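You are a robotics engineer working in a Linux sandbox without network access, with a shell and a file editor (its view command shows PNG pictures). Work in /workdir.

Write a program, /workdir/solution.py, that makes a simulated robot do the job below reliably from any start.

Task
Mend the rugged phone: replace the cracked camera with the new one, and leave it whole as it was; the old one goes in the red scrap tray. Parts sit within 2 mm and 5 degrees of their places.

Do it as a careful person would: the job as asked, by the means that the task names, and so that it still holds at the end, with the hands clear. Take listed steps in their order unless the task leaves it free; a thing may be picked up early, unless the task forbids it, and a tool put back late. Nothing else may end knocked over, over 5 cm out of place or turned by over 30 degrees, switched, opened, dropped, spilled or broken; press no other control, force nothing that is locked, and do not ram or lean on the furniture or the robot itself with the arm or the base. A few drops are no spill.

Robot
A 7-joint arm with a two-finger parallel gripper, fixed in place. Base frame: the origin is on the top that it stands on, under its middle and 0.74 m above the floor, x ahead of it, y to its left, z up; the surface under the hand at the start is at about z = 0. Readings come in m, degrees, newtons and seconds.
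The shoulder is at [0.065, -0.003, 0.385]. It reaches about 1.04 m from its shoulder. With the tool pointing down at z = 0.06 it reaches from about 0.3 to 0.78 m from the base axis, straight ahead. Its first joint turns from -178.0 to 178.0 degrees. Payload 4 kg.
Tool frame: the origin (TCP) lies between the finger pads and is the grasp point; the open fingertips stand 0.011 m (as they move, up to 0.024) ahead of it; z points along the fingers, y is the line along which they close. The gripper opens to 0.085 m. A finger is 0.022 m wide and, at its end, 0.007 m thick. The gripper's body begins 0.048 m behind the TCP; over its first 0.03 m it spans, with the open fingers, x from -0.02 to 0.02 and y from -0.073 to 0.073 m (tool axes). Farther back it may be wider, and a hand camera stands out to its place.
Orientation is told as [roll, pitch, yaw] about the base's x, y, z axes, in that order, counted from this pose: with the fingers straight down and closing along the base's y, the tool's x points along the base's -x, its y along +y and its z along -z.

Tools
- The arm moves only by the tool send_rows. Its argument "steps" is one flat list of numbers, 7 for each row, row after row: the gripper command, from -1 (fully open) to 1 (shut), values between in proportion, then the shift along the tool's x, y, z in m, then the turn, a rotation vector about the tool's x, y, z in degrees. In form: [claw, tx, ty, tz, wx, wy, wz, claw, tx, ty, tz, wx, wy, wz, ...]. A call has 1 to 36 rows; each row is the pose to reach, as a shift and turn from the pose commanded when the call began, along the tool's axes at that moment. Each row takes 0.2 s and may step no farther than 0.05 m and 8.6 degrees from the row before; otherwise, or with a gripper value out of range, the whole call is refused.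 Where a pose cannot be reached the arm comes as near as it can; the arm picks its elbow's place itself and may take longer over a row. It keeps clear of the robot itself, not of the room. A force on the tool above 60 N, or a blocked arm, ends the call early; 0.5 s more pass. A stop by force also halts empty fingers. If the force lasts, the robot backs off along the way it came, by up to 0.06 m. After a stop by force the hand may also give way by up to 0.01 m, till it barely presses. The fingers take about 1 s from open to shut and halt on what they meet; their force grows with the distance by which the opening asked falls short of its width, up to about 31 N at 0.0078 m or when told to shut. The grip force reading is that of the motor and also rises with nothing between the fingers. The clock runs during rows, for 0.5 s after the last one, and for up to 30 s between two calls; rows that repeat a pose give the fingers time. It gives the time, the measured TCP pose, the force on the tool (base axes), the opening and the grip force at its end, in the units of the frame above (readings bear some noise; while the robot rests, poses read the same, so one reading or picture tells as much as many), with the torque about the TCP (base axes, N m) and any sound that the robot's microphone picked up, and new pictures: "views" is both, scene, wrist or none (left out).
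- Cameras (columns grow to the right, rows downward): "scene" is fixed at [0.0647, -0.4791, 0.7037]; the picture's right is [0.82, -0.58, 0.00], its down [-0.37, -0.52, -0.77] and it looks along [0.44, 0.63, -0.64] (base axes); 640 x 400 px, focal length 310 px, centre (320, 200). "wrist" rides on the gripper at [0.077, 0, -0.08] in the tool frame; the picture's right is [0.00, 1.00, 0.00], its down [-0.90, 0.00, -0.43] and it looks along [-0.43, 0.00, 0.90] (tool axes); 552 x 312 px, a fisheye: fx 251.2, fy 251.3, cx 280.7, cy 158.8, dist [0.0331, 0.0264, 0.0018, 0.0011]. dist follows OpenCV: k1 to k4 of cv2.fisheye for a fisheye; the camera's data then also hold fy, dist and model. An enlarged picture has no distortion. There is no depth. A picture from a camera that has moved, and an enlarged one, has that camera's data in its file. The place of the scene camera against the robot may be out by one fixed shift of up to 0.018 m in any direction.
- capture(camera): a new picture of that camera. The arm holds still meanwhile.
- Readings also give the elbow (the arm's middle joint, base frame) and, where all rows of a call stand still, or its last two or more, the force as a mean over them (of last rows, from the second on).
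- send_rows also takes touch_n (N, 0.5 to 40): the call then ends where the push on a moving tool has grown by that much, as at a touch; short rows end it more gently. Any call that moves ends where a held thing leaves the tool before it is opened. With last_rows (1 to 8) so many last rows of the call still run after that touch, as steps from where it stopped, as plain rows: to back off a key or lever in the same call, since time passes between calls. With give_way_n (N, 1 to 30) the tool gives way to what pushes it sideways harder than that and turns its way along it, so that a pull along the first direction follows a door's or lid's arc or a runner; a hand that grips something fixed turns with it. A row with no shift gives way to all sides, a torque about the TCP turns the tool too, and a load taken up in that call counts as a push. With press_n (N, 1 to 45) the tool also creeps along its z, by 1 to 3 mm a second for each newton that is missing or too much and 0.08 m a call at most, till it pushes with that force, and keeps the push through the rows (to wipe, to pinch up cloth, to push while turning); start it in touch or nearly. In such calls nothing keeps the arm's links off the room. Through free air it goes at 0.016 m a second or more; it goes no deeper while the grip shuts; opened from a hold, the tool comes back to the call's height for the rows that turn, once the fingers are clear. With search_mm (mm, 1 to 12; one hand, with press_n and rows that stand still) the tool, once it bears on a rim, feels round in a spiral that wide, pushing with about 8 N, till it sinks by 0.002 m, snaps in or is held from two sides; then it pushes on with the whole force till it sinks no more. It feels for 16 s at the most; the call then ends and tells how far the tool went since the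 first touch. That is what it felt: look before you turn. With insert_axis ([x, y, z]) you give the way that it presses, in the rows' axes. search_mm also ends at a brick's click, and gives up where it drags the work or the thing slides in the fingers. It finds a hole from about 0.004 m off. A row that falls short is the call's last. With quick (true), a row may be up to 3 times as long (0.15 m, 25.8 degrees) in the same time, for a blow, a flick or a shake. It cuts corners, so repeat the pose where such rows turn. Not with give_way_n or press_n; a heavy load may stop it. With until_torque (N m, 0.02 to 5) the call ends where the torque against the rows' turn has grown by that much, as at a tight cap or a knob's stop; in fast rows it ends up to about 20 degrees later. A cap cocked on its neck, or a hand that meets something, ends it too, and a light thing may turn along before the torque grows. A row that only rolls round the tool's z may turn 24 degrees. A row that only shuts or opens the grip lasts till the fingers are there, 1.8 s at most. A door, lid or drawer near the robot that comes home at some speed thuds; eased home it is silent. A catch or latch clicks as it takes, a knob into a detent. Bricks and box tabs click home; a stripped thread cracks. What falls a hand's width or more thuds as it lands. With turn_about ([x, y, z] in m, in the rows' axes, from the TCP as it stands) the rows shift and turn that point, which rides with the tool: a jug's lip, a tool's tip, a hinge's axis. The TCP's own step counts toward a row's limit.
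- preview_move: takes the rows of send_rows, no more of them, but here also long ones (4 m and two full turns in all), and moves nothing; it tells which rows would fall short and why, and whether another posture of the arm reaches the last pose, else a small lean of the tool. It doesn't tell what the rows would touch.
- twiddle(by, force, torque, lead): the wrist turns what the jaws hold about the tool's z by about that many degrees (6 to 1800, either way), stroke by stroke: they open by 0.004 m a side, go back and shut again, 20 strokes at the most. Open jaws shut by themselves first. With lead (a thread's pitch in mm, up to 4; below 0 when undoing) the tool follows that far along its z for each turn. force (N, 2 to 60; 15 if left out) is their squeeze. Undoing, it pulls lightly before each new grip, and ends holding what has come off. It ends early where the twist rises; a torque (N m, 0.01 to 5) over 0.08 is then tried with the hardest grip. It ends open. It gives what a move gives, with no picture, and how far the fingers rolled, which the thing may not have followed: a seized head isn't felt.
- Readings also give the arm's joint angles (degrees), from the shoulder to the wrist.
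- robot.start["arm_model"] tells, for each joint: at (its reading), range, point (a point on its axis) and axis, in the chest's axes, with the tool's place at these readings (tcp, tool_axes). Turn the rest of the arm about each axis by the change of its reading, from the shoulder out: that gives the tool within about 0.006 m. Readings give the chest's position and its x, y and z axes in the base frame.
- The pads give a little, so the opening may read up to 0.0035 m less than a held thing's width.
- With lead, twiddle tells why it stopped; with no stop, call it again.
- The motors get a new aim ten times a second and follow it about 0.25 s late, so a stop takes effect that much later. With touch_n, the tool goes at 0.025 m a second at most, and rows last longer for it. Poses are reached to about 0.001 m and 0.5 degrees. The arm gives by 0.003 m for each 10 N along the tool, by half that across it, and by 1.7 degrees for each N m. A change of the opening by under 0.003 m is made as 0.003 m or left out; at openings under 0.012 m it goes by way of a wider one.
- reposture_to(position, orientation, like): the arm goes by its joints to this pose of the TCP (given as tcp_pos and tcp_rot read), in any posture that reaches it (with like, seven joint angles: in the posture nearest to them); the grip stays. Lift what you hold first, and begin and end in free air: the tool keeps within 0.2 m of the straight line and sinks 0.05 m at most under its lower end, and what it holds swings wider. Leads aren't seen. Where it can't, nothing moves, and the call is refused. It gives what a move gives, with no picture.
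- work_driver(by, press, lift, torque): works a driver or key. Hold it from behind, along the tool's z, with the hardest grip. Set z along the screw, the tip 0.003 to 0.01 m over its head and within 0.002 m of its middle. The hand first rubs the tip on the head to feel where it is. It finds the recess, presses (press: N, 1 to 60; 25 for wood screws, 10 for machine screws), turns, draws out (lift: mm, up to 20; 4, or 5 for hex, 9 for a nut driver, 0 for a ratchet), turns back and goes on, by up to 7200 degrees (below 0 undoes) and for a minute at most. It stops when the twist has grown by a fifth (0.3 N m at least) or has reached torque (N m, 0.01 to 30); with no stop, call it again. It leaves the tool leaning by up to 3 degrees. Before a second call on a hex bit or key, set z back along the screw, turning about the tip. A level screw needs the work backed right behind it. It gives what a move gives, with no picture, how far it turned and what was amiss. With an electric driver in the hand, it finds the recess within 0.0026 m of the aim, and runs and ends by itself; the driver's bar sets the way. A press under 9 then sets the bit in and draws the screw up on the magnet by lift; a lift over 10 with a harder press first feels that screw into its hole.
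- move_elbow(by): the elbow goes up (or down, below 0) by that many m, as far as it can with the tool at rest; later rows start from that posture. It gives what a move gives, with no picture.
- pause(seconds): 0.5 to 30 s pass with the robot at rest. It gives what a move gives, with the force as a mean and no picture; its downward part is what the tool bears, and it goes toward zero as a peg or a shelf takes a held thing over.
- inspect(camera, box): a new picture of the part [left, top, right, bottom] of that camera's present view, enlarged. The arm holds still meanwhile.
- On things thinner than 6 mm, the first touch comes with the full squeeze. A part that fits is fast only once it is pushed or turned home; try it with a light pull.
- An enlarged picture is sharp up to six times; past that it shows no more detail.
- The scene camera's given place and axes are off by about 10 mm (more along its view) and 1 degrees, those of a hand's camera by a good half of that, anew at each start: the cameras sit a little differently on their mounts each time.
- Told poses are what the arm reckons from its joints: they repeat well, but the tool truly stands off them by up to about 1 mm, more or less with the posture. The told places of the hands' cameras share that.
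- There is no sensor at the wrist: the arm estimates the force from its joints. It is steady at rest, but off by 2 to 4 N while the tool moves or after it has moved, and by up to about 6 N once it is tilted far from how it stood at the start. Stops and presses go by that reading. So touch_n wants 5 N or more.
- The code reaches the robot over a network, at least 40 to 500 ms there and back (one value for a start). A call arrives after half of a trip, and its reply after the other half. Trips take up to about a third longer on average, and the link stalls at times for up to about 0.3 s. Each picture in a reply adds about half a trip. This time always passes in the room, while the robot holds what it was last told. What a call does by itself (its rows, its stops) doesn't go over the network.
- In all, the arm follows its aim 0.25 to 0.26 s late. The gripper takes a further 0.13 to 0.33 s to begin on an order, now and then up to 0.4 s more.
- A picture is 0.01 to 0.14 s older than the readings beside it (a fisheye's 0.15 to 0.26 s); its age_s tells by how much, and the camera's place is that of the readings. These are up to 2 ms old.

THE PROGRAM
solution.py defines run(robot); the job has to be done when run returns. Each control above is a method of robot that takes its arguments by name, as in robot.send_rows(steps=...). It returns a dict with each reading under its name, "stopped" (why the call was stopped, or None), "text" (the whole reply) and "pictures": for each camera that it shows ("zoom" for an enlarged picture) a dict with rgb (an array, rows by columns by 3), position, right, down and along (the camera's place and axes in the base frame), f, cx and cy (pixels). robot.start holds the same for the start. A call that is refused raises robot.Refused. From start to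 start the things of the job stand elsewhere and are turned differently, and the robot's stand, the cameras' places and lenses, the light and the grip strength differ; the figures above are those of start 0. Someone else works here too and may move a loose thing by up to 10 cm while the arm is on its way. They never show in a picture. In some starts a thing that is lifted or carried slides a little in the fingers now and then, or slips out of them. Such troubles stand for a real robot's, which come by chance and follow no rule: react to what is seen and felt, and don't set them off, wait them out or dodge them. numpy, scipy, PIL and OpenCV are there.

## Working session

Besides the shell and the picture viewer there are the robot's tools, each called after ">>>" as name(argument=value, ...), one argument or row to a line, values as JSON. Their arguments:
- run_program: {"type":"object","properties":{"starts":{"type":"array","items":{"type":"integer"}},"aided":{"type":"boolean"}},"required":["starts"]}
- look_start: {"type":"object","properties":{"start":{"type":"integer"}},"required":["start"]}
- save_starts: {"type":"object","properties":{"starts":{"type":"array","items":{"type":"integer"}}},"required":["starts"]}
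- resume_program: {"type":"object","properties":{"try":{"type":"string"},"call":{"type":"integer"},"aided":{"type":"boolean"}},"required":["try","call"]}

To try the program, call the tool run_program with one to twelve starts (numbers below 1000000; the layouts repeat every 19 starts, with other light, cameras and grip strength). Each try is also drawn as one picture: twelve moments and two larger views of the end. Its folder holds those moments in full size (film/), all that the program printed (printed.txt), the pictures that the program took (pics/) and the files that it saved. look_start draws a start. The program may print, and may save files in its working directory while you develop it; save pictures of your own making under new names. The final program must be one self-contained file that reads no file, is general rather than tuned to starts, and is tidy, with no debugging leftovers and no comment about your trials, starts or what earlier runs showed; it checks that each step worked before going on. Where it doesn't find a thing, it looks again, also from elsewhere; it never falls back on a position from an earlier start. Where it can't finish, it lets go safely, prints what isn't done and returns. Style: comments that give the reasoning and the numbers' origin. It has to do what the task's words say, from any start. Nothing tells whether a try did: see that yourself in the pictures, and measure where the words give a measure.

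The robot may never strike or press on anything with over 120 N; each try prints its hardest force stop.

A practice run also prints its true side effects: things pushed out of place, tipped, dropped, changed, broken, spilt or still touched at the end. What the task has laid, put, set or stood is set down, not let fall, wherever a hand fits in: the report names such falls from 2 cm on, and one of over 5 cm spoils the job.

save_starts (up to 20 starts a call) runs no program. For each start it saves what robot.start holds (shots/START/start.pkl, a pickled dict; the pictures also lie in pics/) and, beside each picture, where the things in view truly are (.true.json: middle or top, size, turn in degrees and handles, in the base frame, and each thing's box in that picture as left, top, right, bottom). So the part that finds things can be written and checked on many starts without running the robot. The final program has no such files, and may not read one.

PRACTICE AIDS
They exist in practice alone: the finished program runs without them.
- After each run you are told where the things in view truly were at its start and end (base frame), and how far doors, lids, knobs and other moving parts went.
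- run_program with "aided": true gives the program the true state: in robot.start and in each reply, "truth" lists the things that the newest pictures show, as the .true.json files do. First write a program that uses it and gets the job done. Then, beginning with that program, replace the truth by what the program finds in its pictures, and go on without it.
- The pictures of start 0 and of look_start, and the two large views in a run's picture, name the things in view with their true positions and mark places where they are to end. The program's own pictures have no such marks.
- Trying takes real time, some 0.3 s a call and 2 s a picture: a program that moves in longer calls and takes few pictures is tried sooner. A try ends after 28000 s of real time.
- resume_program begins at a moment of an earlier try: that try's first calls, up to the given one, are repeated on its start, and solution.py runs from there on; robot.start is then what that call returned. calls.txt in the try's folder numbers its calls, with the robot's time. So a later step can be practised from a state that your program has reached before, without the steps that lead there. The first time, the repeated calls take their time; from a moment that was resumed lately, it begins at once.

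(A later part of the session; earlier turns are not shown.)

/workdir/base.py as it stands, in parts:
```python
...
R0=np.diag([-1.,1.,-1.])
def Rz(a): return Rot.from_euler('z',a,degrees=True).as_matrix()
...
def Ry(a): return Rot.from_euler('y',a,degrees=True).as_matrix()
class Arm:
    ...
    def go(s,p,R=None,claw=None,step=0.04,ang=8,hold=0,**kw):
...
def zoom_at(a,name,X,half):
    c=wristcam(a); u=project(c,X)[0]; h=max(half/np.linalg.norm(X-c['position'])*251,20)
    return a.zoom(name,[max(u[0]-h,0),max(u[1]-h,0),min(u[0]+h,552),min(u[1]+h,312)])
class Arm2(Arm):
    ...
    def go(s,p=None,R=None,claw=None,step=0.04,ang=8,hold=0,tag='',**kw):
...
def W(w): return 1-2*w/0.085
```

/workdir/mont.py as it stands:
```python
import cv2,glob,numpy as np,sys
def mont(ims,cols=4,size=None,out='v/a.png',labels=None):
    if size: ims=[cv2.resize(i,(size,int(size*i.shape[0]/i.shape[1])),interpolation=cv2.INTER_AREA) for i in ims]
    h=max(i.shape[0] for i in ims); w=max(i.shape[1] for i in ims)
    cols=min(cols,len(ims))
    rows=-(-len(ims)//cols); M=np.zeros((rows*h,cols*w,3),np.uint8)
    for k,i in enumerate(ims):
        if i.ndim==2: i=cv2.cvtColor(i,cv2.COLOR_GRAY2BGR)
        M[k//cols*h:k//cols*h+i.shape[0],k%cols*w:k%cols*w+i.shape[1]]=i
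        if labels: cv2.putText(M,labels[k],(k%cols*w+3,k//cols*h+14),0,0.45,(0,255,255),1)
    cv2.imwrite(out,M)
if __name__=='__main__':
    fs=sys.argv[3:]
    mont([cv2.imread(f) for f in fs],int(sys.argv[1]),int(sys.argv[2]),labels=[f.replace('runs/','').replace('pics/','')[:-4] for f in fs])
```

View /workdir/v/a.png

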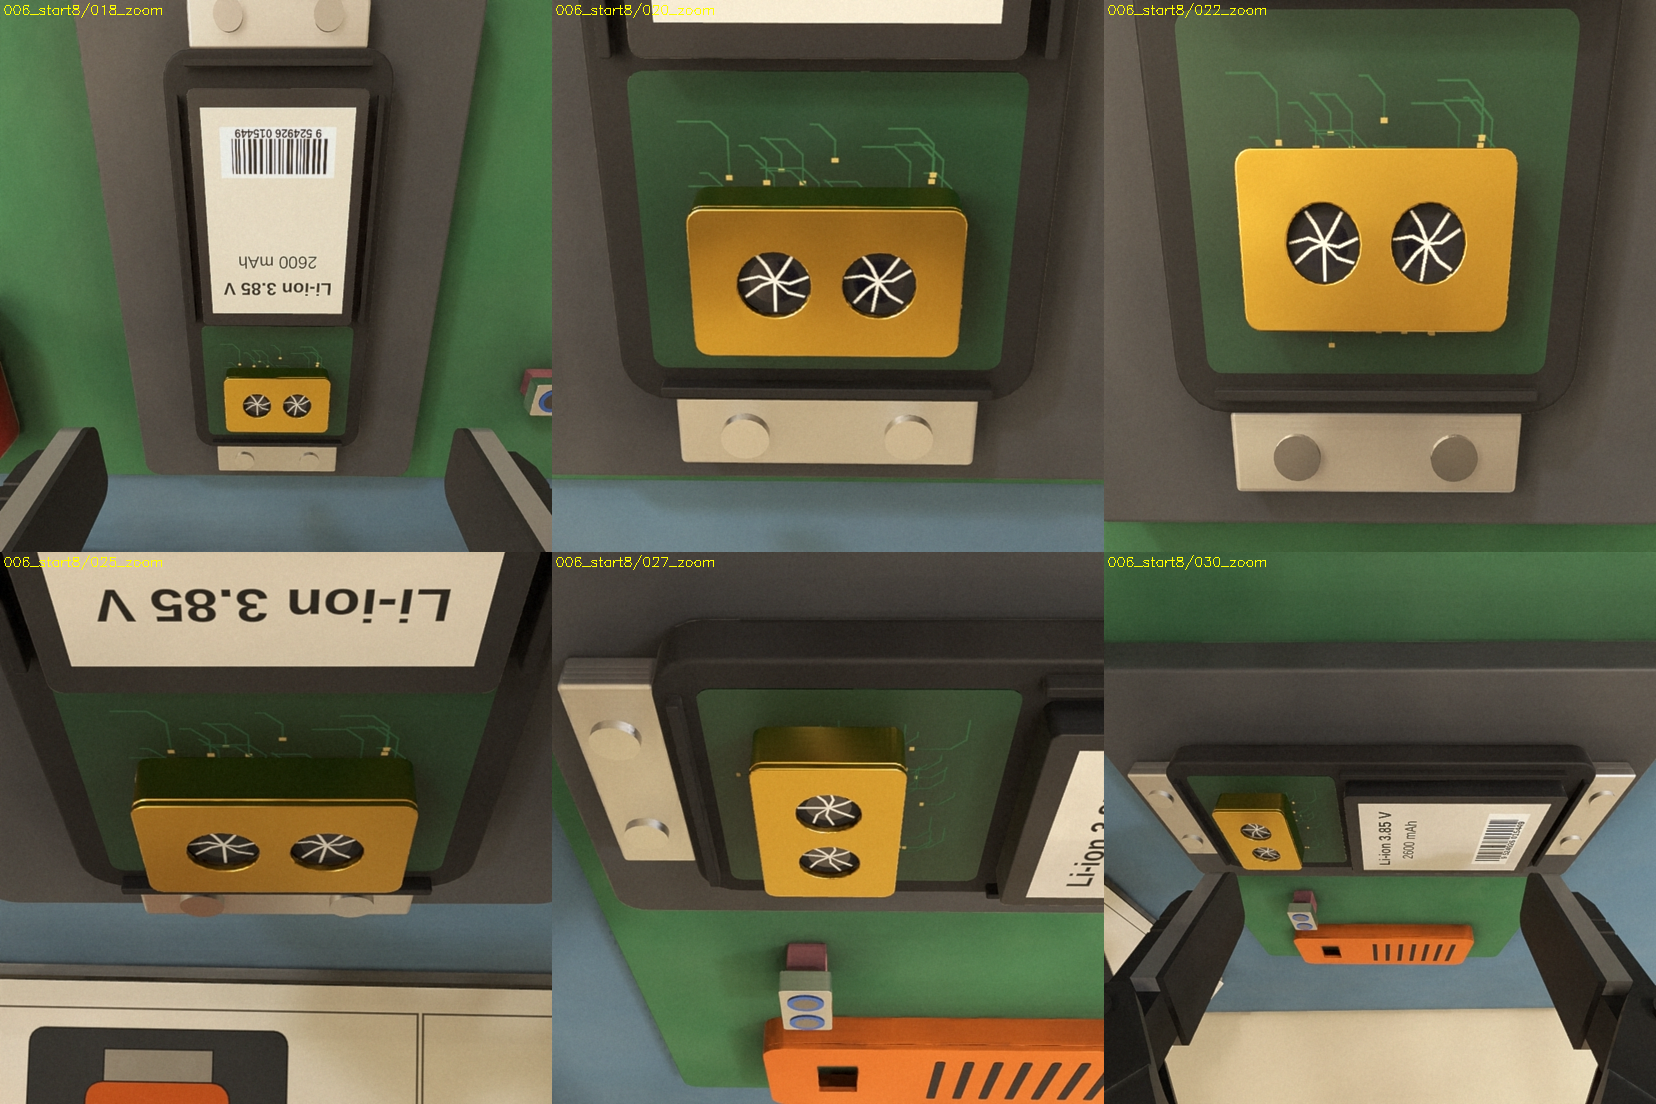

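```bash
cd /workdir; cat base.py > solution.py; cat >> solution.py <<'EOF'
def run(robot):
    a=Arm2(robot)
    c=np.array([0.515,0.258,0]); yaw=-141+90
    B=Rz(yaw); a.B=B; a.c=c*[1,1,0]
    def P(x,y,z): return np.array([c[0],c[1],0])+B@np.array([x,y,z])
    a.cp=P(0.038,0,0.07); a.cR=B@R0; a.claw=W(0.042)
    a.go(P(0.038,0,0.052),step=0.005,hold=2)
    zoom_at(a,'g0',P(0.038,0,0.03),0.035)
    a.go(claw=1,hold=1)
    zoom_at(a,'g1',P(0.038,0,0.03),0.035)
    for i in range(1,5): a.go(P(0.038,0,0.052+0.0007*i),tag='pull')
    a.go(P(0.038,0,0.085),step=0.01)
    zoom_at(a,'g2',P(0.038,0,0.05),0.04)
    a.go(P(-0.04,-0.11,0.06),step=0.02)
    a.go(P(-0.04,-0.11,0.036),step=0.02)
    a.go(P(-0.04,-0.11,0.02),step=0.001,touch_n=6,tag='down')
    a.go(claw=W(0.045),hold=1)
    a.go(P(-0.04,-0.11,0.06))
    zoom_at(a,'g3',P(-0.04,-0.11,0.01),0.035)
    a.go(P(0.06,0,0.065),claw=-1,hold=2)
    zoom_at(a,'c1',P(0.038,0,0.03),0.03)
    a.go(P(0.11,0,0.055),hold=2)
    zoom_at(a,'c2',P(0.038,0,0.03),0.025)
    a.go(P(0.05,0,0.06),B@Ry(-30)@R0,hold=2)
    zoom_at(a,'c3',P(0.038,0,0.03),0.025)
    a.go(P(0.038,0,0.07),B@R0,claw=W(0.036),hold=4)
    a.go(P(0.038,0,0.0535),step=0.005,hold=2)
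    a.go(claw=1,hold=1)
    zoom_at(a,'c4',P(0.038,0,0.03),0.03)
    for i in range(1,5): a.go(P(0.038,0,0.0535+0.0007*i),tag='pull')
    a.go(P(0.038,0,0.08),step=0.01)
    zoom_at(a,'c5',P(0.038,0,0.045),0.03)
    a.go(P(0.04,-0.15,0.07),step=0.02)
    a.go(P(0.04,-0.15,0.042),step=0.02)
    a.go(P(0.04,-0.15,0.02),step=0.001,touch_n=6,tag='down')
    a.go(claw=W(0.036),hold=1)
    a.go(P(0.04,-0.15,0.07))
    zoom_at(a,'c6',P(0.04,-0.15,0.01),0.06)
    a.go(P(0.06,0,0.065),claw=-1,hold=2)
    zoom_at(a,'s1',P(0.038,0,0.03),0.03)
    a.go(P(0.11,0,0.055),hold=2)
    zoom_at(a,'s2',P(0.038,0,0.03),0.025)
    a.go(P(0.05,0,0.06),B@Ry(-30)@R0,hold=2)
    zoom_at(a,'s3',P(0.038,0,0.03),0.025)
    a.go(P(0.045,0.105,0.07),B@R0,claw=W(0.04),hold=3)
EOF
```

```text
(no output)
```

>>> resume_program(
  try="runs/006_start8",
  call=38,
  aided=true,
)

```text
start 8: the program ran to its end; ended at 115 s after 45 calls; force stops 0; side effects: none; picture: runs/007_start8/film.png
truly, at the start (base frame, m): clamped phone middle [0.515, 0.258, 0.019], turned -141.0 degrees; new camera middle [0.625, 0.288, 0.017], turned -141.0 degrees; camera guard middle [0.539, 0.228, 0.031], turned -141.0 degrees; rugged cover middle [0.515, 0.258, 0.032], turned -141.0 degrees; scrap top [0.423, 0.133, 0.009], turned -141.0 degrees; green job board middle [0.515, 0.258, 0.007], turned -141.0 degrees; red scrap tray middle [0.423, 0.133, 0.015], turned -141.0 degrees; leaflet middle [0.751, 0.123, 0.133], turned -144.0 degrees; long battery middle [0.377, 0.019, 0.016], turned -135.0 degrees
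truly, at the end (base frame, m): clamped phone middle [0.515, 0.258, 0.019], turned -141.0 degrees; new camera middle [0.625, 0.288, 0.017], turned -141.0 degrees; camera guard middle [0.405, 0.22, 0.009], turned -141.0 degrees; rugged cover middle [0.651, 0.368, 0.01], turned -141.0 degrees; cracked camera middle [0.424, 0.132, 0.012], turned -141.0 degrees; scrap top [0.423, 0.133, 0.009], turned -141.0 degrees; green job board middle [0.515, 0.258, 0.007], turned -141.0 degrees; leaflet middle [0.751, 0.123, 0.133], turned -144.0 degrees; red scrap tray middle [0.423, 0.133, 0.015], turned -141.0 degrees; long battery middle [0.377, 0.019, 0.016], turned -135.0 degrees; new screen middle [0.272, 0.018, 0.016], turned -135.0 degrees
8] e [0.3, 0.2, -0.2] er [-0.1, -0.1, -0.1] F [1.6, -0.4, -0.2] w 0.0849 0.0  {'mean force': [1.07, -1.29, -0.16]}
 85.2 p [110.3, -0.4, 55.1] e [0.3, -0.4, 0.1] er [-0.1, -0.1, -0.1] F [0.5, -0.0, -1.7] w 0.0849 0.2  {'mean force': [0.56, -0.5, -1.52]}
 87.2 p [50.2, -0.3, 60.1] e [0.2, -0.3, 0.1] er [-0.2, 0.2, 0.2] F [1.6, 0.6, -1.5] w 0.0849 0.1  {'mean force': [1.16, -1.0, -1.53]}
 89.8 p [38.4, 0.2, 69.7] e [0.4, 0.2, -0.3] er [0.1, -0.2, -0.2] F [0.8, 0.4, -0.9] w 0.0363 0.1  {'mean force': [0.85, -0.54, -0.85]}
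 91.6 p [38.2, 0.1, 53.3] e [0.2, 0.1, -0.2] er [-0.0, -0.2, -0.2] F [0.5, 0.2, 0.5] w 0.0363 0.0  {'mean force': [0.57, -0.3, 0.42]}
 93.2 p [38.2, -0.5, 53.6] e [0.2, -0.5, 0.1] er [-0.1, -0.2, -0.2] F [0.8, -2.0, 1.3] w 0.026 29.8  {'mean force': [-0.32, -1.16, 1.06]}
pull 94.3 p [38.1, 0.3, 54.1] e [0.1, 0.3, -0.1] er [0.1, -0.2, -0.2] F [-0.2, -2.0, 4.8] w 0.026 29.9  {'heard': 'pop'}
pull 95.1 p [38.0, 0.2, 54.8] e [0.0, 0.2, -0.1] er [-0.0, -0.2, -0.2] F [0.5, -0.4, -0.6] w 0.026 29.7  
pull 96.0 p [38.0, 0.1, 55.8] e [0.0, 0.1, 0.2] er [0.1, -0.2, -0.2] F [0.4, 0.0, -0.8] w 0.026 30.3  
pull 96.8 p [38.1, 0.0, 55.8] e [0.1, 0.0, -0.5] er [-0.0, -0.2, -0.2] F [0.3, 0.2, -0.7] w 0.026 29.4  
 98.1 p [38.2, -0.0, 80.5] e [0.2, -0.0, 0.5] er [0.1, -0.2, -0.2] F [1.1, -0.4, -0.9] w 0.026 29.9  
 100.5 p [40.0, -150.0, 69.8] e [0.0, -0.0, -0.2] er [0.1, -0.2, -0.2] F [0.6, 1.4, -1.1] w 0.026 29.4  
 101.6 p [40.1, -149.7, 42.1] e [0.1, 0.3, 0.1] er [-0.0, -0.2, -0.2] F [1.2, -0.3, 0.1] w 0.026 29.6  
down 104.5 p [39.9, -149.9, 35.5] e [-0.1, 0.1, 15.5] er [0.1, -0.2, -0.2] F [1.2, 0.4, 0.7] w 0.026 29.6 stopped in row 11: the force on the tool changed b 
 105.9 p [39.9, -149.9, 35.5] e [0.0, 0.0, 0.0] er [-0.0, -0.2, -0.2] F [1.4, 0.5, -0.1] w 0.0361 0.0  {'mean force': [1.31, -0.86, 0.04]}
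 106.8 p [39.9, -150.3, 69.9] e [-0.1, -0.3, -0.1] er [0.2, -0.3, -0.2] F [1.3, 0.6, -1.4] w 0.0361 0.0  
 108.8 p [60.3, -0.3, 64.7] e [0.3, -0.3, -0.3] er [-0.3, 0.0, -0.2] F [1.4, -0.4, -1.1] w 0.0851 0.1  {'mean force': [1.07, -0.89, -0.55]}
 110.4 p [110.3, -0.1, 55.1] e [0.3, -0.1, 0.1] er [-0.2, 0.0, -0.2] F [0.4, 0.0, 0.2] w 0.0851 0.1  {'mean force': [0.36, -0.16, 0.14]}
 112.5 p [50.2, -0.5, 59.6] e [0.2, -0.5, -0.4] er [-0.1, 0.1, -0.0] F [1.2, 0.8, -1.3] w 0.0851 0.0  {'mean force': [1.19, -0.55, -1.03]}
 114.7 p [45.8, 105.1, 70.1] e [0.8, 0.1, 0.1] er [0.1, -0.0, -0.0] F [2.5, -0.2, -0.9] w 0.0405 0.0  {'mean force': [1.39, -1.66, -0.8]}
```

```bash
cd /workdir; d=$(ls -d runs/* | tail -1); python3 mont.py 4 480 $d/pics/*zoom.png; head -16 $d/printed.txt | cut -c1-220; tail -1 $d/calls.txt
```

```text
 66.4 p [37.4, 0.4, 52.2] e [-0.6, 0.4, 0.2] er [-0.1, -0.1, -0.0] F [1.6, 0.1, -0.3] w 0.0421 0.0  {'mean force': [1.02, -1.18, -0.34]}
 68.1 p [37.5, -0.6, 52.4] e [-0.5, -0.6, 0.4] er [-0.3, -0.1, -0.1] F [1.3, -2.1, 0.5] w 0.0336 30.2  {'mean force': [0.05, -1.76, 0.27]}
pull 69.2 p [37.5, -0.5, 52.4] e [-0.5, -0.5, -0.3] er [-0.2, -0.1, -0.1] F [1.3, -1.9, 0.5] w 0.0336 30.3  
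pull 70.0 p [37.7, 0.1, 54.5] e [-0.3, 0.1, 1.1] er [-0.1, -0.1, -0.0] F [-0.0, -1.9, -0.9] w 0.0336 29.7  {'heard': 'pop'}
pull 70.8 p [37.6, 0.2, 53.3] e [-0.4, 0.2, -0.8] er [-0.2, -0.1, -0.0] F [-0.6, -1.8, -1.0] w 0.0336 29.9  
pull 71.7 p [37.5, 0.2, 54.6] e [-0.5, 0.2, -0.2] er [-0.1, -0.1, -0.0] F [-0.1, -0.7, -1.7] w 0.0336 29.9  
 73.1 p [38.4, 0.7, 85.1] e [0.4, 0.7, 0.1] er [-0.1, -0.1, -0.1] F [0.9, 0.6, -1.2] w 0.0336 29.9  
 75.4 p [-40.1, -109.4, 60.0] e [-0.1, 0.6, 0.0] er [0.0, -0.2, 0.0] F [1.4, 0.8, -0.8] w 0.0336 29.8  
 76.4 p [-40.2, -109.7, 35.7] e [-0.2, 0.3, -0.3] er [-0.1, -0.1, -0.0] F [1.0, 0.3, 0.6] w 0.0336 29.5  
down 79.0 p [-40.5, -109.6, 30.2] e [-0.5, 0.4, 10.2] er [-0.1, -0.1, -0.0] F [1.2, -0.2, 0.5] w 0.0336 29.4 stopped in row 10: the force on the tool changed b 
 80.5 p [-40.4, -109.6, 30.1] e [0.1, -0.1, -0.1] er [-0.1, -0.1, -0.0] F [1.6, 0.0, 0.0] w 0.0449 0.0  {'mean force': [0.95, -1.22, 0.06]}
 81.3 p [-40.1, -110.7, 60.5] e [-0.1, -0.7, 0.5] er [-0.1, -0.1, -0.1] F [2.0, 1.1, -1.0] w 0.0449 0.1  
 83.5 p [60.3, 0.2, 64.8] e [0.3, 0.2, -0.2] er [-0.1, -0.1, -0.1] F [1.6, -0.4, -0.2] w 0.0849 0.0  {'mean force': [1.07, -1.29, -0.16]}
 85.2 p [110.3, -0.4, 55.1] e [0.3, -0.4, 0.1] er [-0.1, -0.1, -0.1] F [0.5, -0.0, -1.7] w 0.0849 0.2  {'mean force': [0.56, -0.5, -1.52]}
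 87.2 p [50.2, -0.3, 60.1] e [0.2, -0.3, 0.1] er [-0.2, 0.2, 0.2] F [1.6, 0.6, -1.5] w 0.0849 0.1  {'mean force': [1.16, -1.0, -1.53]}
 89.8 p [38.4, 0.2, 69.7] e [0.4, 0.2, -0.3] er [0.1, -0.2, -0.2] F [0.8, 0.4, -0.9] w 0.0363 0.1  {'mean force': [0.85, -0.54, -0.85]}
83 114.7 s send_rows
```

View /workdir/v/a.png

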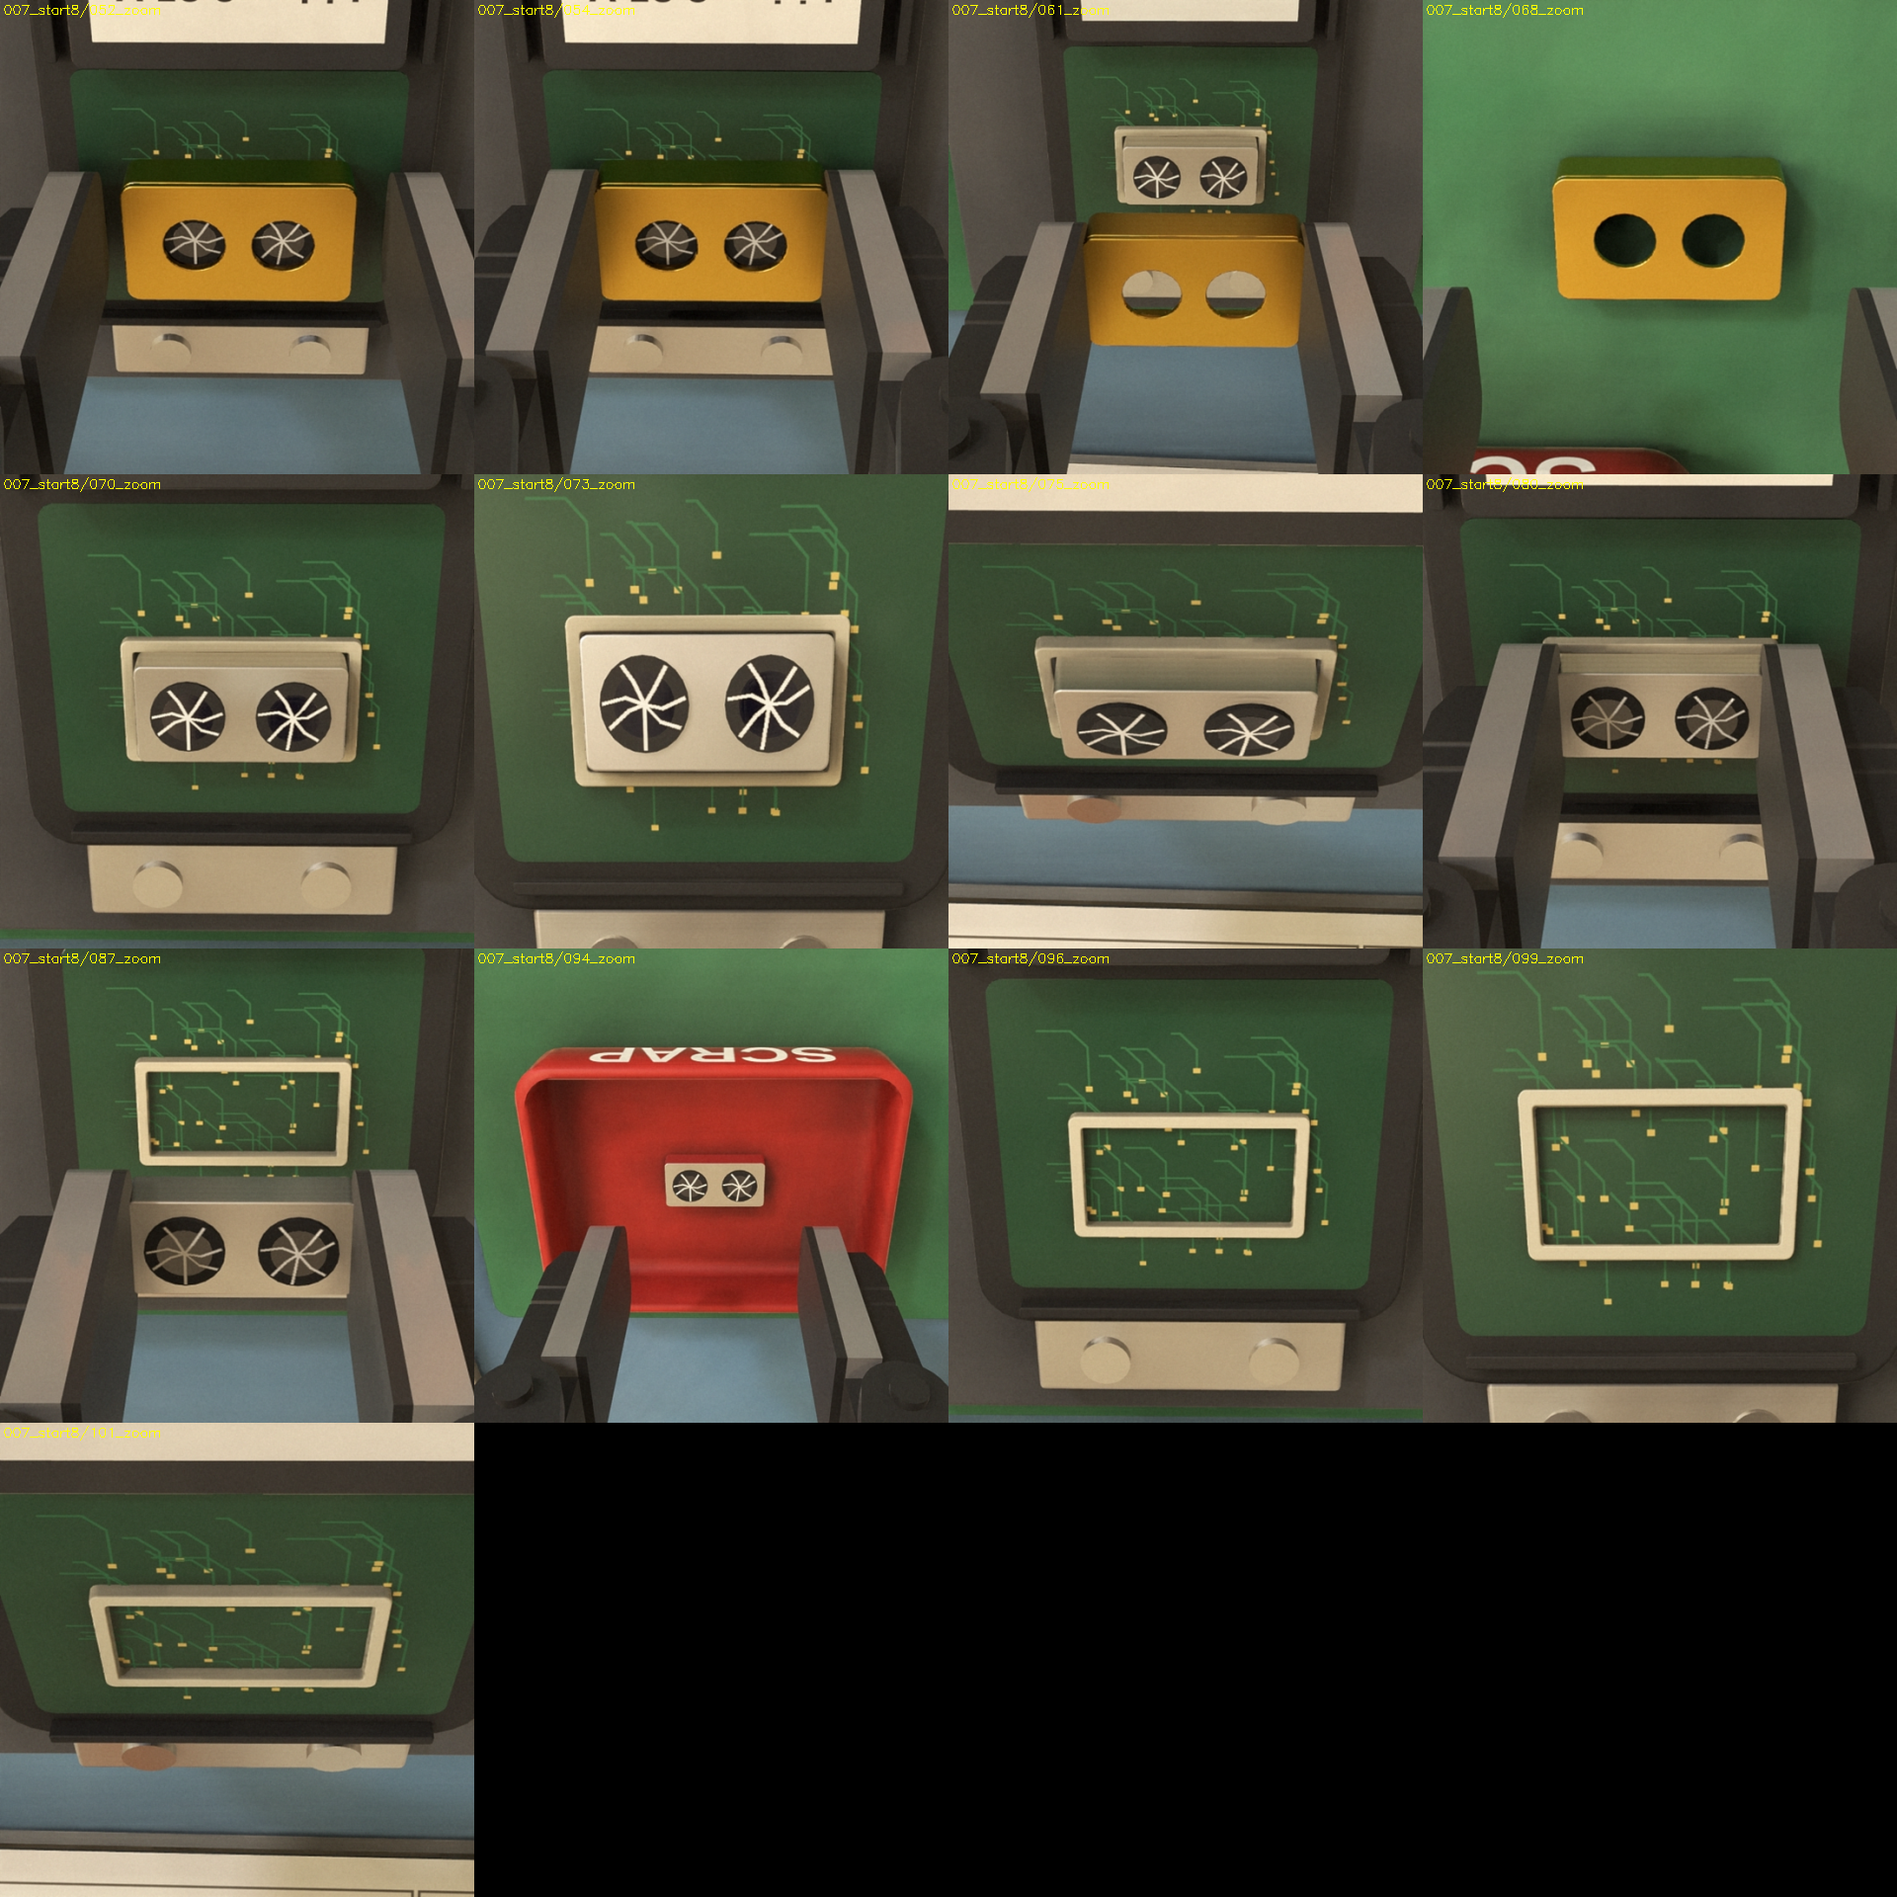

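```bash
cd /workdir; cat base.py > solution.py; cat >> solution.py <<'EOF'
def run(robot):
    a=Arm2(robot)
    c=np.array([0.515,0.258,0]); yaw=-141+90
    B=Rz(yaw); a.B=B; a.c=c*[1,1,0]
    def P(x,y,z): return np.array([c[0],c[1],0])+B@np.array([x,y,z])
    a.cp=P(0.0455,0.105,0.07); a.cR=B@R0; a.claw=W(0.04)
    def insert(x,y,z,n):
        a.go(P(x,y,z+0.025),step=0.02,hold=2)
        zoom_at(a,n+'a',P(x,y,0.04),0.04 if n!='k' else 0.08)
        a.go(P(x,y,z+0.008),step=0.005,hold=2)
        zoom_at(a,n+'b',P(x,y,0.035),0.04 if n!='k' else 0.08)
        a.go(P(x,y,z-0.004),step=0.0005,touch_n=5,tag='touch')
        zoom_at(a,n+'c',P(x,y,0.03),0.04 if n!='k' else 0.08)
        for i in range(1,7): a.go(P(x,y,z-0.001*i),tag='push')
    a.go(P(0.045,0.105,0.0405),step=0.005,hold=2)
    zoom_at(a,'n0',P(0.045,0.105,0.018),0.03)
    a.go(claw=1,hold=1)
    a.go(P(0.045,0.105,0.075),step=0.01)
    insert(0.038,0,0.0535,'n')
    a.go(P(0.038,0,0.0535))
    a.go(claw=W(0.036),hold=1)
    a.go(P(0.038,0,0.07),claw=W(0.045))
    zoom_at(a,'nd',P(0.038,0,0.03),0.03)
    a.go(P(-0.04,-0.11,0.06),step=0.02)
    a.go(P(-0.04,-0.11,0.0303),step=0.005,hold=2)
    a.go(claw=1,hold=1)
    a.go(P(-0.04,-0.11,0.075),step=0.02)
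    insert(0.038,0,0.0524,'g')
    a.go(P(0.038,0,0.0524))
    a.go(claw=W(0.045),hold=1)
    a.go(P(0.038,0,0.07),claw=W(0.075))
    zoom_at(a,'gd',P(0.038,0,0.03),0.03)
    a.go(P(0,0.175,0.07),step=0.02)
    a.go(P(0,0.175,0.027),step=0.005,hold=2)
    a.go(claw=1,hold=1)
    a.go(P(0,0.175,0.075),step=0.02)
    insert(0.0,0,0.049,'k')
    a.go(P(0.0,0,0.049))
    a.go(claw=W(0.075),hold=1)
    a.go(P(0.0,0,0.07))
    zoom_at(a,'kd',P(0.0,0,0.03),0.07)
    print([t for t in a.last['truth'] if 'camera' in t['name'] or 'cover' in t['name']])
EOF
```

```text
(no output)
```

>>> resume_program(
  try="runs/007_start8",
  call=83,
  aided=true,
)

```text
start 8: the program ran to its end; ended at 193 s after 60 calls; force stops 0; side effects: none; picture: runs/008_start8/film.png
truly, at the start (base frame, m): clamped phone middle [0.515, 0.258, 0.019], turned -141.0 degrees; new camera middle [0.625, 0.288, 0.017], turned -141.0 degrees; camera guard middle [0.539, 0.228, 0.031], turned -141.0 degrees; rugged cover middle [0.515, 0.258, 0.032], turned -141.0 degrees; scrap top [0.423, 0.133, 0.009], turned -141.0 degrees; green job board middle [0.515, 0.258, 0.007], turned -141.0 degrees; red scrap tray middle [0.423, 0.133, 0.015], turned -141.0 degrees; leaflet middle [0.751, 0.123, 0.133], turned -144.0 degrees; long battery middle [0.377, 0.019, 0.016], turned -135.0 degrees
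truly, at the end (base frame, m): clamped phone middle [0.516, 0.258, 0.019], turned -141.0 degrees; new camera middle [0.539, 0.228, 0.03], turned -141.0 degrees; camera guard middle [0.539, 0.228, 0.032], turned -141.0 degrees; rugged cover middle [0.516, 0.258, 0.033], turned -141.0 degrees; cracked camera middle [0.424, 0.132, 0.012], turned -141.0 degrees; scrap top [0.423, 0.133, 0.009], turned -141.0 degrees; green job board middle [0.515, 0.258, 0.007], turned -141.0 degrees; red scrap tray middle [0.423, 0.133, 0.015], turned -141.0 degrees; leaflet middle [0.751, 0.123, 0.133], turned -144.0 degrees; long battery middle [0.377, 0.019, 0.016], turned -135.0 degrees; new screen middle [0.272, 0.018, 0.016], turned -135.0 degrees; red silicone pad middle [0.376, -0.086, 0.017], turned -135.0 degrees; parts board middle [0.311, -0.047, 0.007], turned -135.0 degrees; blue silicone pad middle [0.209, -0.046, 0.016], turned -135.0 degrees
-0.2] er [0.1, 0.1, -0.0] F [1.0, 0.5, -0.9] w 0.0747 0.1  
 167.2 p [-1.0, 174.5, 69.5] e [-1.0, -0.5, -0.5] er [-0.1, 0.1, 0.1] F [1.1, -0.1, -1.1] w 0.0747 0.0  
 170.0 p [-0.4, 174.8, 27.2] e [-0.4, -0.2, 0.2] er [0.0, 0.1, -0.0] F [0.5, 0.8, 0.5] w 0.0747 0.0  {'mean force': [0.93, 0.11, 0.45]}
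 172.2 p [-0.4, 174.9, 27.5] e [-0.4, -0.1, 0.5] er [0.0, 0.1, -0.0] F [0.4, 0.5, 0.6] w 0.058 29.1  {'mean force': [0.72, 0.04, 0.62]}
 173.4 p [0.7, 174.7, 75.0] e [0.7, -0.3, 0.0] er [0.0, 0.1, -0.0] F [0.7, 1.1, -1.7] w 0.058 29.2  
 176.2 p [-0.1, -0.3, 73.8] e [-0.1, -0.3, -0.2] er [0.0, 0.1, -0.0] F [1.2, 1.1, -1.0] w 0.058 29.8  {'mean force': [1.33, -0.22, -1.21]}
 178.3 p [-0.1, -0.3, 56.6] e [-0.1, -0.3, -0.4] er [0.0, 0.1, -0.0] F [0.3, 0.0, -0.3] w 0.058 29.7  {'mean force': [0.23, -0.17, -0.34]}
touch 183.3 p [-0.2, 0.2, 50.5] e [-0.2, 0.2, 5.5] er [0.0, 0.1, -0.0] F [0.4, 0.7, 0.0] w 0.058 29.6 stopped in row 21: the force on the tool changed b 
push 184.3 p [0.0, 0.5, 50.5] e [0.0, 0.5, 2.5] er [0.1, 0.1, 0.1] F [-0.6, 0.6, 3.1] w 0.058 29.3  
push 185.1 p [0.1, 0.4, 50.5] e [0.1, 0.4, 3.5] er [0.2, 0.1, -0.0] F [-0.2, 0.7, 4.7] w 0.058 29.7  
push 186.0 p [0.1, 0.4, 50.4] e [0.1, 0.4, 4.4] er [0.2, 0.1, -0.0] F [-0.4, 0.0, 6.6] w 0.058 29.8  
push 186.8 p [0.1, 0.6, 50.4] e [0.1, 0.6, 5.4] er [0.1, 0.1, -0.0] F [0.4, -1.2, 8.7] w 0.058 29.5  
push 187.7 p [0.0, 0.6, 50.4] e [0.0, 0.6, 6.4] er [0.2, 0.1, -0.0] F [-0.6, -1.2, 10.5] w 0.058 30.0  
push 188.5 p [0.1, 0.9, 50.3] e [0.1, 0.9, 7.3] er [0.2, 0.1, -0.0] F [-0.7, -2.0, 12.4] w 0.058 29.6  
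 189.4 p [0.2, 0.7, 50.5] e [0.2, 0.7, 1.5] er [0.2, 0.1, -0.0] F [-0.3, 1.0, 3.2] w 0.058 29.5  
 191.4 p [0.2, 0.6, 50.5] e [0.2, 0.6, 1.5] er [0.0, 0.1, -0.0] F [0.6, 0.8, -0.7] w 0.0752 0.1  {'mean force': [1.04, -0.08, -0.67]}
 192.3 p [0.2, -0.1, 70.1] e [0.2, -0.1, 0.1] er [0.1, 0.1, -0.0] F [0.9, 0.0, -0.7] w 0.0752 0.0  
[{'name': 'new camera', 'centre': [0.539, 0.228, 0.03], 'size': [0.026, 0.013, 0.005], 'yaw': -141.0, 'tilt': 0, 'foot_top_z': [0.027, 0.033]}, {'name': 'camera guard', 'centre': [0.539, 0.228, 0.032], 'size': [0.034, 0.021, 0.007], 'yaw': -141.0, 'tilt': 0, 'foot_top_z': [0.028, 0.036]}, {'name': 'rugged cover', 'centre': [0.516, 0.258, 0.033], 'size': [0.058, 0.122, 0.01], 'yaw': -141.0, 'tilt': 0, 'foot_top_z': [0.028, 0.038]}, {'name': 'cracked camera', 'centre': [0.424, 0.132, 0.012], 'size': [0.026, 0.013, 0.005], 'yaw': -141.0, 'tilt': 0, 'foot_top_z': [0.009, 0.014]}]
```

```bash
cd /workdir; d=$(ls -d runs/* | tail -1); python3 mont.py 5 380 $d/pics/*zoom.png; grep -E '^(touch|push)' $d/printed.txt | cut -c1-220; tail -1 $d/calls.txt
```

```text
touch 129.4 p [37.5, -0.3, 54.4] e [-0.5, -0.3, 4.9] er [0.1, -0.0, -0.0] F [0.9, 1.2, 1.7] w 0.026 29.5 stopped in row 20: the force on the tool changed b 
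push 130.4 p [37.6, -0.1, 54.3] e [-0.4, -0.1, 1.8] er [0.2, 0.1, -0.0] F [-0.1, 0.8, 4.4] w 0.026 29.8  
push 131.3 p [37.7, -0.0, 54.3] e [-0.3, -0.0, 2.8] er [0.1, -0.0, -0.0] F [0.5, -0.7, 6.7] w 0.026 30.3  
push 132.1 p [37.7, 0.1, 54.2] e [-0.3, 0.1, 3.7] er [0.1, -0.0, -0.0] F [-0.6, -0.8, 8.4] w 0.026 30.4  
push 132.9 p [37.7, 0.2, 54.2] e [-0.3, 0.2, 4.7] er [0.1, -0.0, -0.0] F [-0.8, -1.4, 10.3] w 0.026 29.7  
push 133.8 p [37.7, 0.5, 53.8] e [-0.3, 0.5, 5.3] er [0.1, -0.0, -0.0] F [-0.9, -2.2, 12.1] w 0.026 30.1  
push 134.6 p [37.5, 0.2, 53.1] e [-0.5, 0.2, 5.6] er [0.1, -0.0, -0.0] F [-1.8, -3.4, 14.7] w 0.026 29.8  {'heard': 'snap'}
touch 155.5 p [38.4, 0.3, 52.7] e [0.4, 0.3, 4.3] er [0.0, 0.1, -0.0] F [-0.1, 0.5, -0.1] w 0.0336 29.8 stopped in row 22: the force on the tool changed b 
push 156.5 p [38.4, 0.3, 52.7] e [0.4, 0.3, 1.3] er [0.0, 0.1, -0.0] F [-0.4, 0.0, 1.5] w 0.0336 30.0  
push 157.4 p [38.4, 0.3, 52.6] e [0.4, 0.3, 2.2] er [0.1, 0.1, -0.0] F [0.1, 0.7, 2.8] w 0.0336 29.8  
push 158.2 p [38.3, 0.5, 52.6] e [0.3, 0.5, 3.2] er [0.0, 0.1, -0.0] F [-0.5, -1.0, 5.1] w 0.0336 29.3  
push 159.0 p [38.3, 0.5, 52.6] e [0.3, 0.5, 4.2] er [0.1, 0.1, -0.0] F [-0.2, -0.6, 6.4] w 0.0336 30.3  
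push 159.9 p [38.3, 0.5, 52.5] e [0.3, 0.5, 5.1] er [0.1, -0.0, -0.0] F [-0.2, -1.2, 8.4] w 0.0336 29.5  
push 160.7 p [38.3, 0.7, 52.5] e [0.3, 0.7, 6.1] er [0.1, -0.0, -0.0] F [-0.2, -1.9, 10.3] w 0.0336 29.8  
touch 183.3 p [-0.2, 0.2, 50.5] e [-0.2, 0.2, 5.5] er [0.0, 0.1, -0.0] F [0.4, 0.7, 0.0] w 0.058 29.6 stopped in row 21: the force on the tool changed b 
push 184.3 p [0.0, 0.5, 50.5] e [0.0, 0.5, 2.5] er [0.1, 0.1, 0.1] F [-0.6, 0.6, 3.1] w 0.058 29.3  
push 185.1 p [0.1, 0.4, 50.5] e [0.1, 0.4, 3.5] er [0.2, 0.1, -0.0] F [-0.2, 0.7, 4.7] w 0.058 29.7  
push 186.0 p [0.1, 0.4, 50.4] e [0.1, 0.4, 4.4] er [0.2, 0.1, -0.0] F [-0.4, 0.0, 6.6] w 0.058 29.8  
push 186.8 p [0.1, 0.6, 50.4] e [0.1, 0.6, 5.4] er [0.1, 0.1, -0.0] F [0.4, -1.2, 8.7] w 0.058 29.5  
push 187.7 p [0.0, 0.6, 50.4] e [0.0, 0.6, 6.4] er [0.2, 0.1, -0.0] F [-0.6, -1.2, 10.5] w 0.058 30.0  
push 188.5 p [0.1, 0.9, 50.3] e [0.1, 0.9, 7.3] er [0.2, 0.1, -0.0] F [-0.7, -2.0, 12.4] w 0.058 29.6  
143 192.4 s inspect
```

View /workdir/v/a.png

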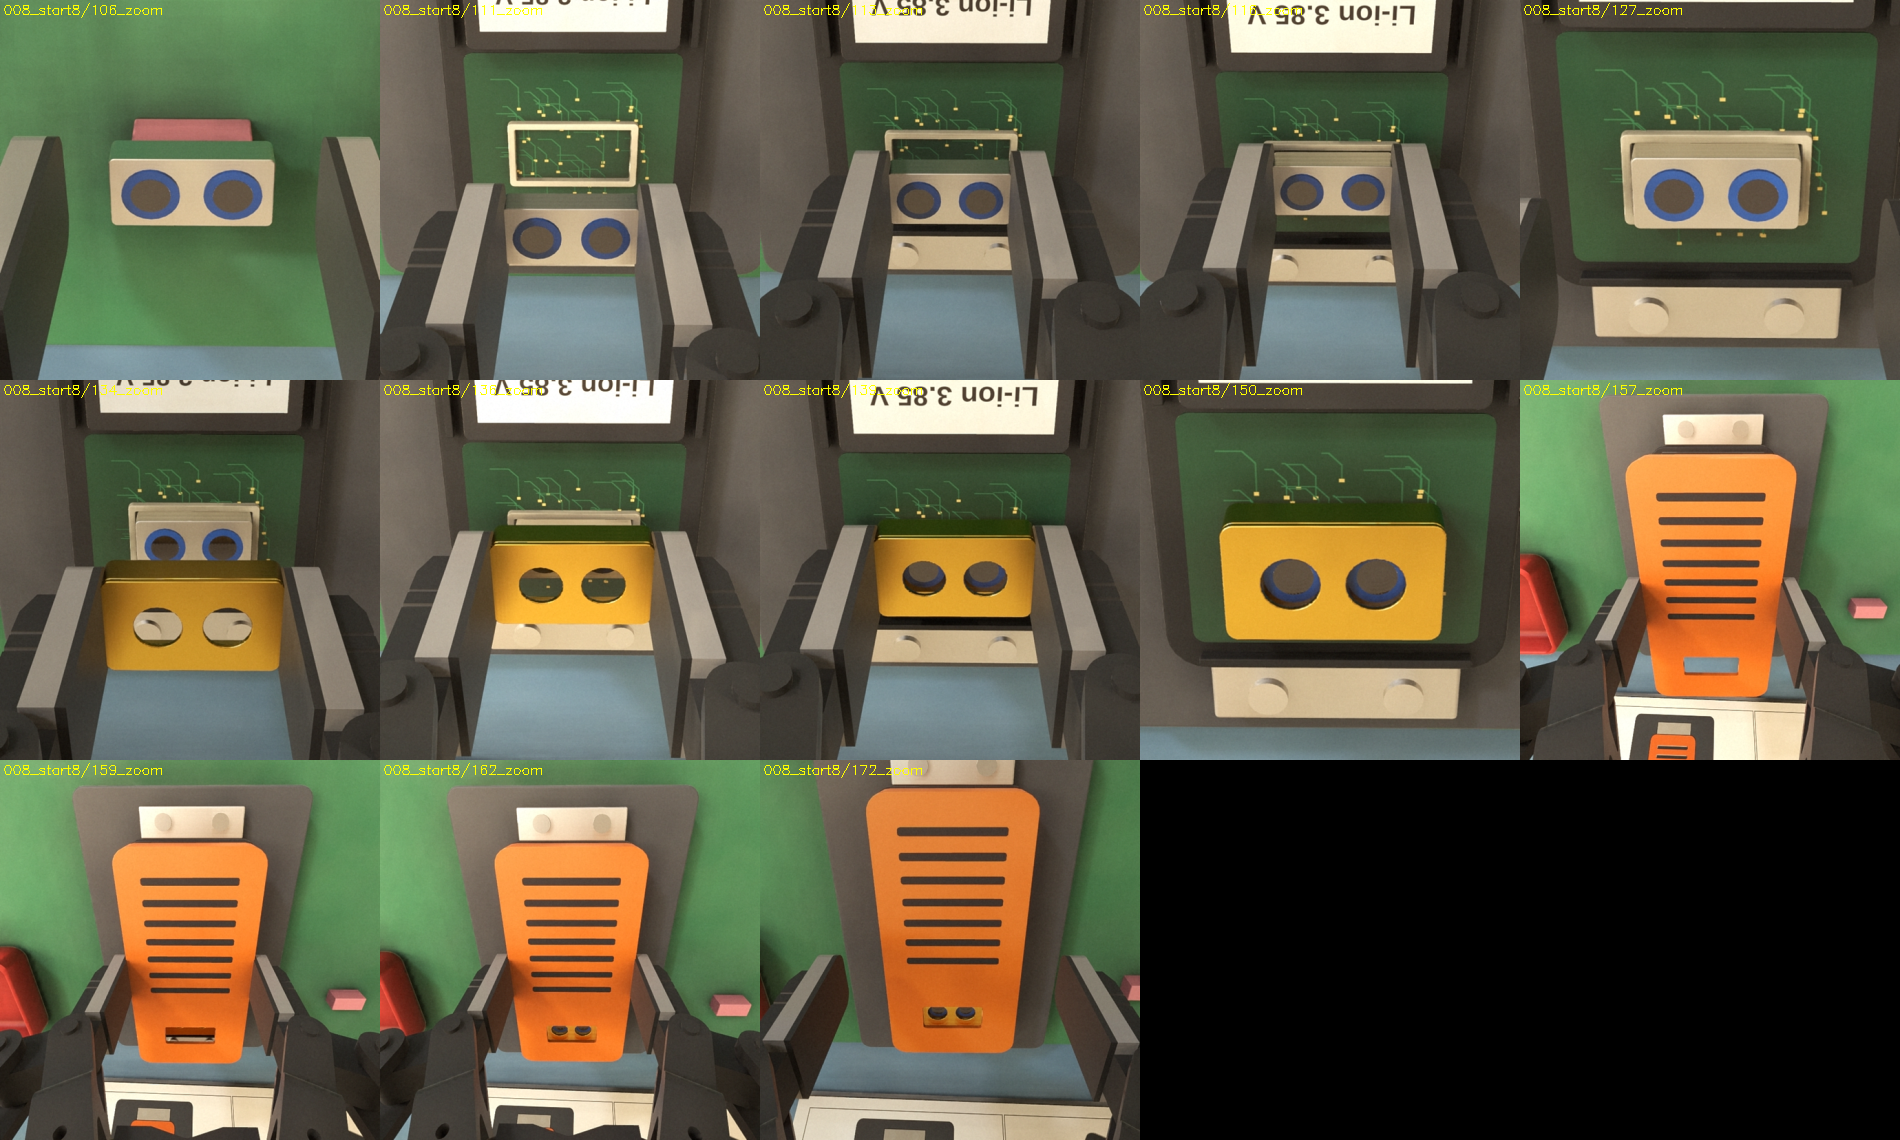

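```bash
cd /workdir; grep -n ' 160.7' runs/008_start8/calls.txt; cat base.py > solution.py; cat >> solution.py <<'EOF'
def run(robot):
    a=Arm2(robot)
    c=np.array([0.515,0.258,0]); yaw=-141+90
    B=Rz(yaw); a.B=B; a.c=c*[1,1,0]
    def P(x,y,z): return np.array([c[0],c[1],0])+B@np.array([x,y,z])
    a.cp=P(0.038,0.0,0.0464); a.cR=B@R0; a.claw=1
    for i in range(7,22):
        a.go(P(0.038,0,0.0524-0.001*i),tag='push')
        if a.last.get('heard'): break
    a.go(P(0.038,0,0.0524))
    a.go(claw=W(0.045),hold=1)
    a.go(P(0.038,0,0.07),claw=W(0.075))
    zoom_at(a,'gd',P(0.038,0,0.03),0.03)
    a.go(P(0,0.175,0.07),step=0.02)
    a.go(P(0,0.175,0.027),step=0.005,hold=2)
    a.go(claw=1,hold=1)
    a.go(P(0,0.175,0.075),step=0.02)
    a.go(P(0,0.0,0.075),step=0.02)
    a.go(P(0,0.0,0.055),step=0.005)
    for i in range(0,22):
        a.go(P(0.0,0,0.049-0.001*i),tag='push')
        if a.last.get('heard'): break
    a.go(P(0.0,0,0.049))
    a.go(claw=W(0.075),hold=1)
    a.go(P(0.0,0,0.07))
    zoom_at(a,'kd',P(0.0,0,0.03),0.07)
    print([t for t in a.last['truth'] if 'camera' in t['name'] or 'cover' in t['name']])
    a.go(P(0.0,0,0.049),step=0.005)
    a.go(claw=1,hold=1)
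    for i in range(0,22):
        a.go(P(0.0,0,0.049+0.0003*i),tag='pull')
        if a.last.get('heard'): break
    a.go(P(0.0,0,0.0505),step=0.005)
    a.go(press_n=30,hold=10,tag='press'); print(a.last['text'])
    a.go(tag='still')
    a.go(P(0.0,0,0.049),tag='x')
    a.go(claw=W(0.075),hold=1)
EOF
```

```text
119:119 160.7 s send_rows
```

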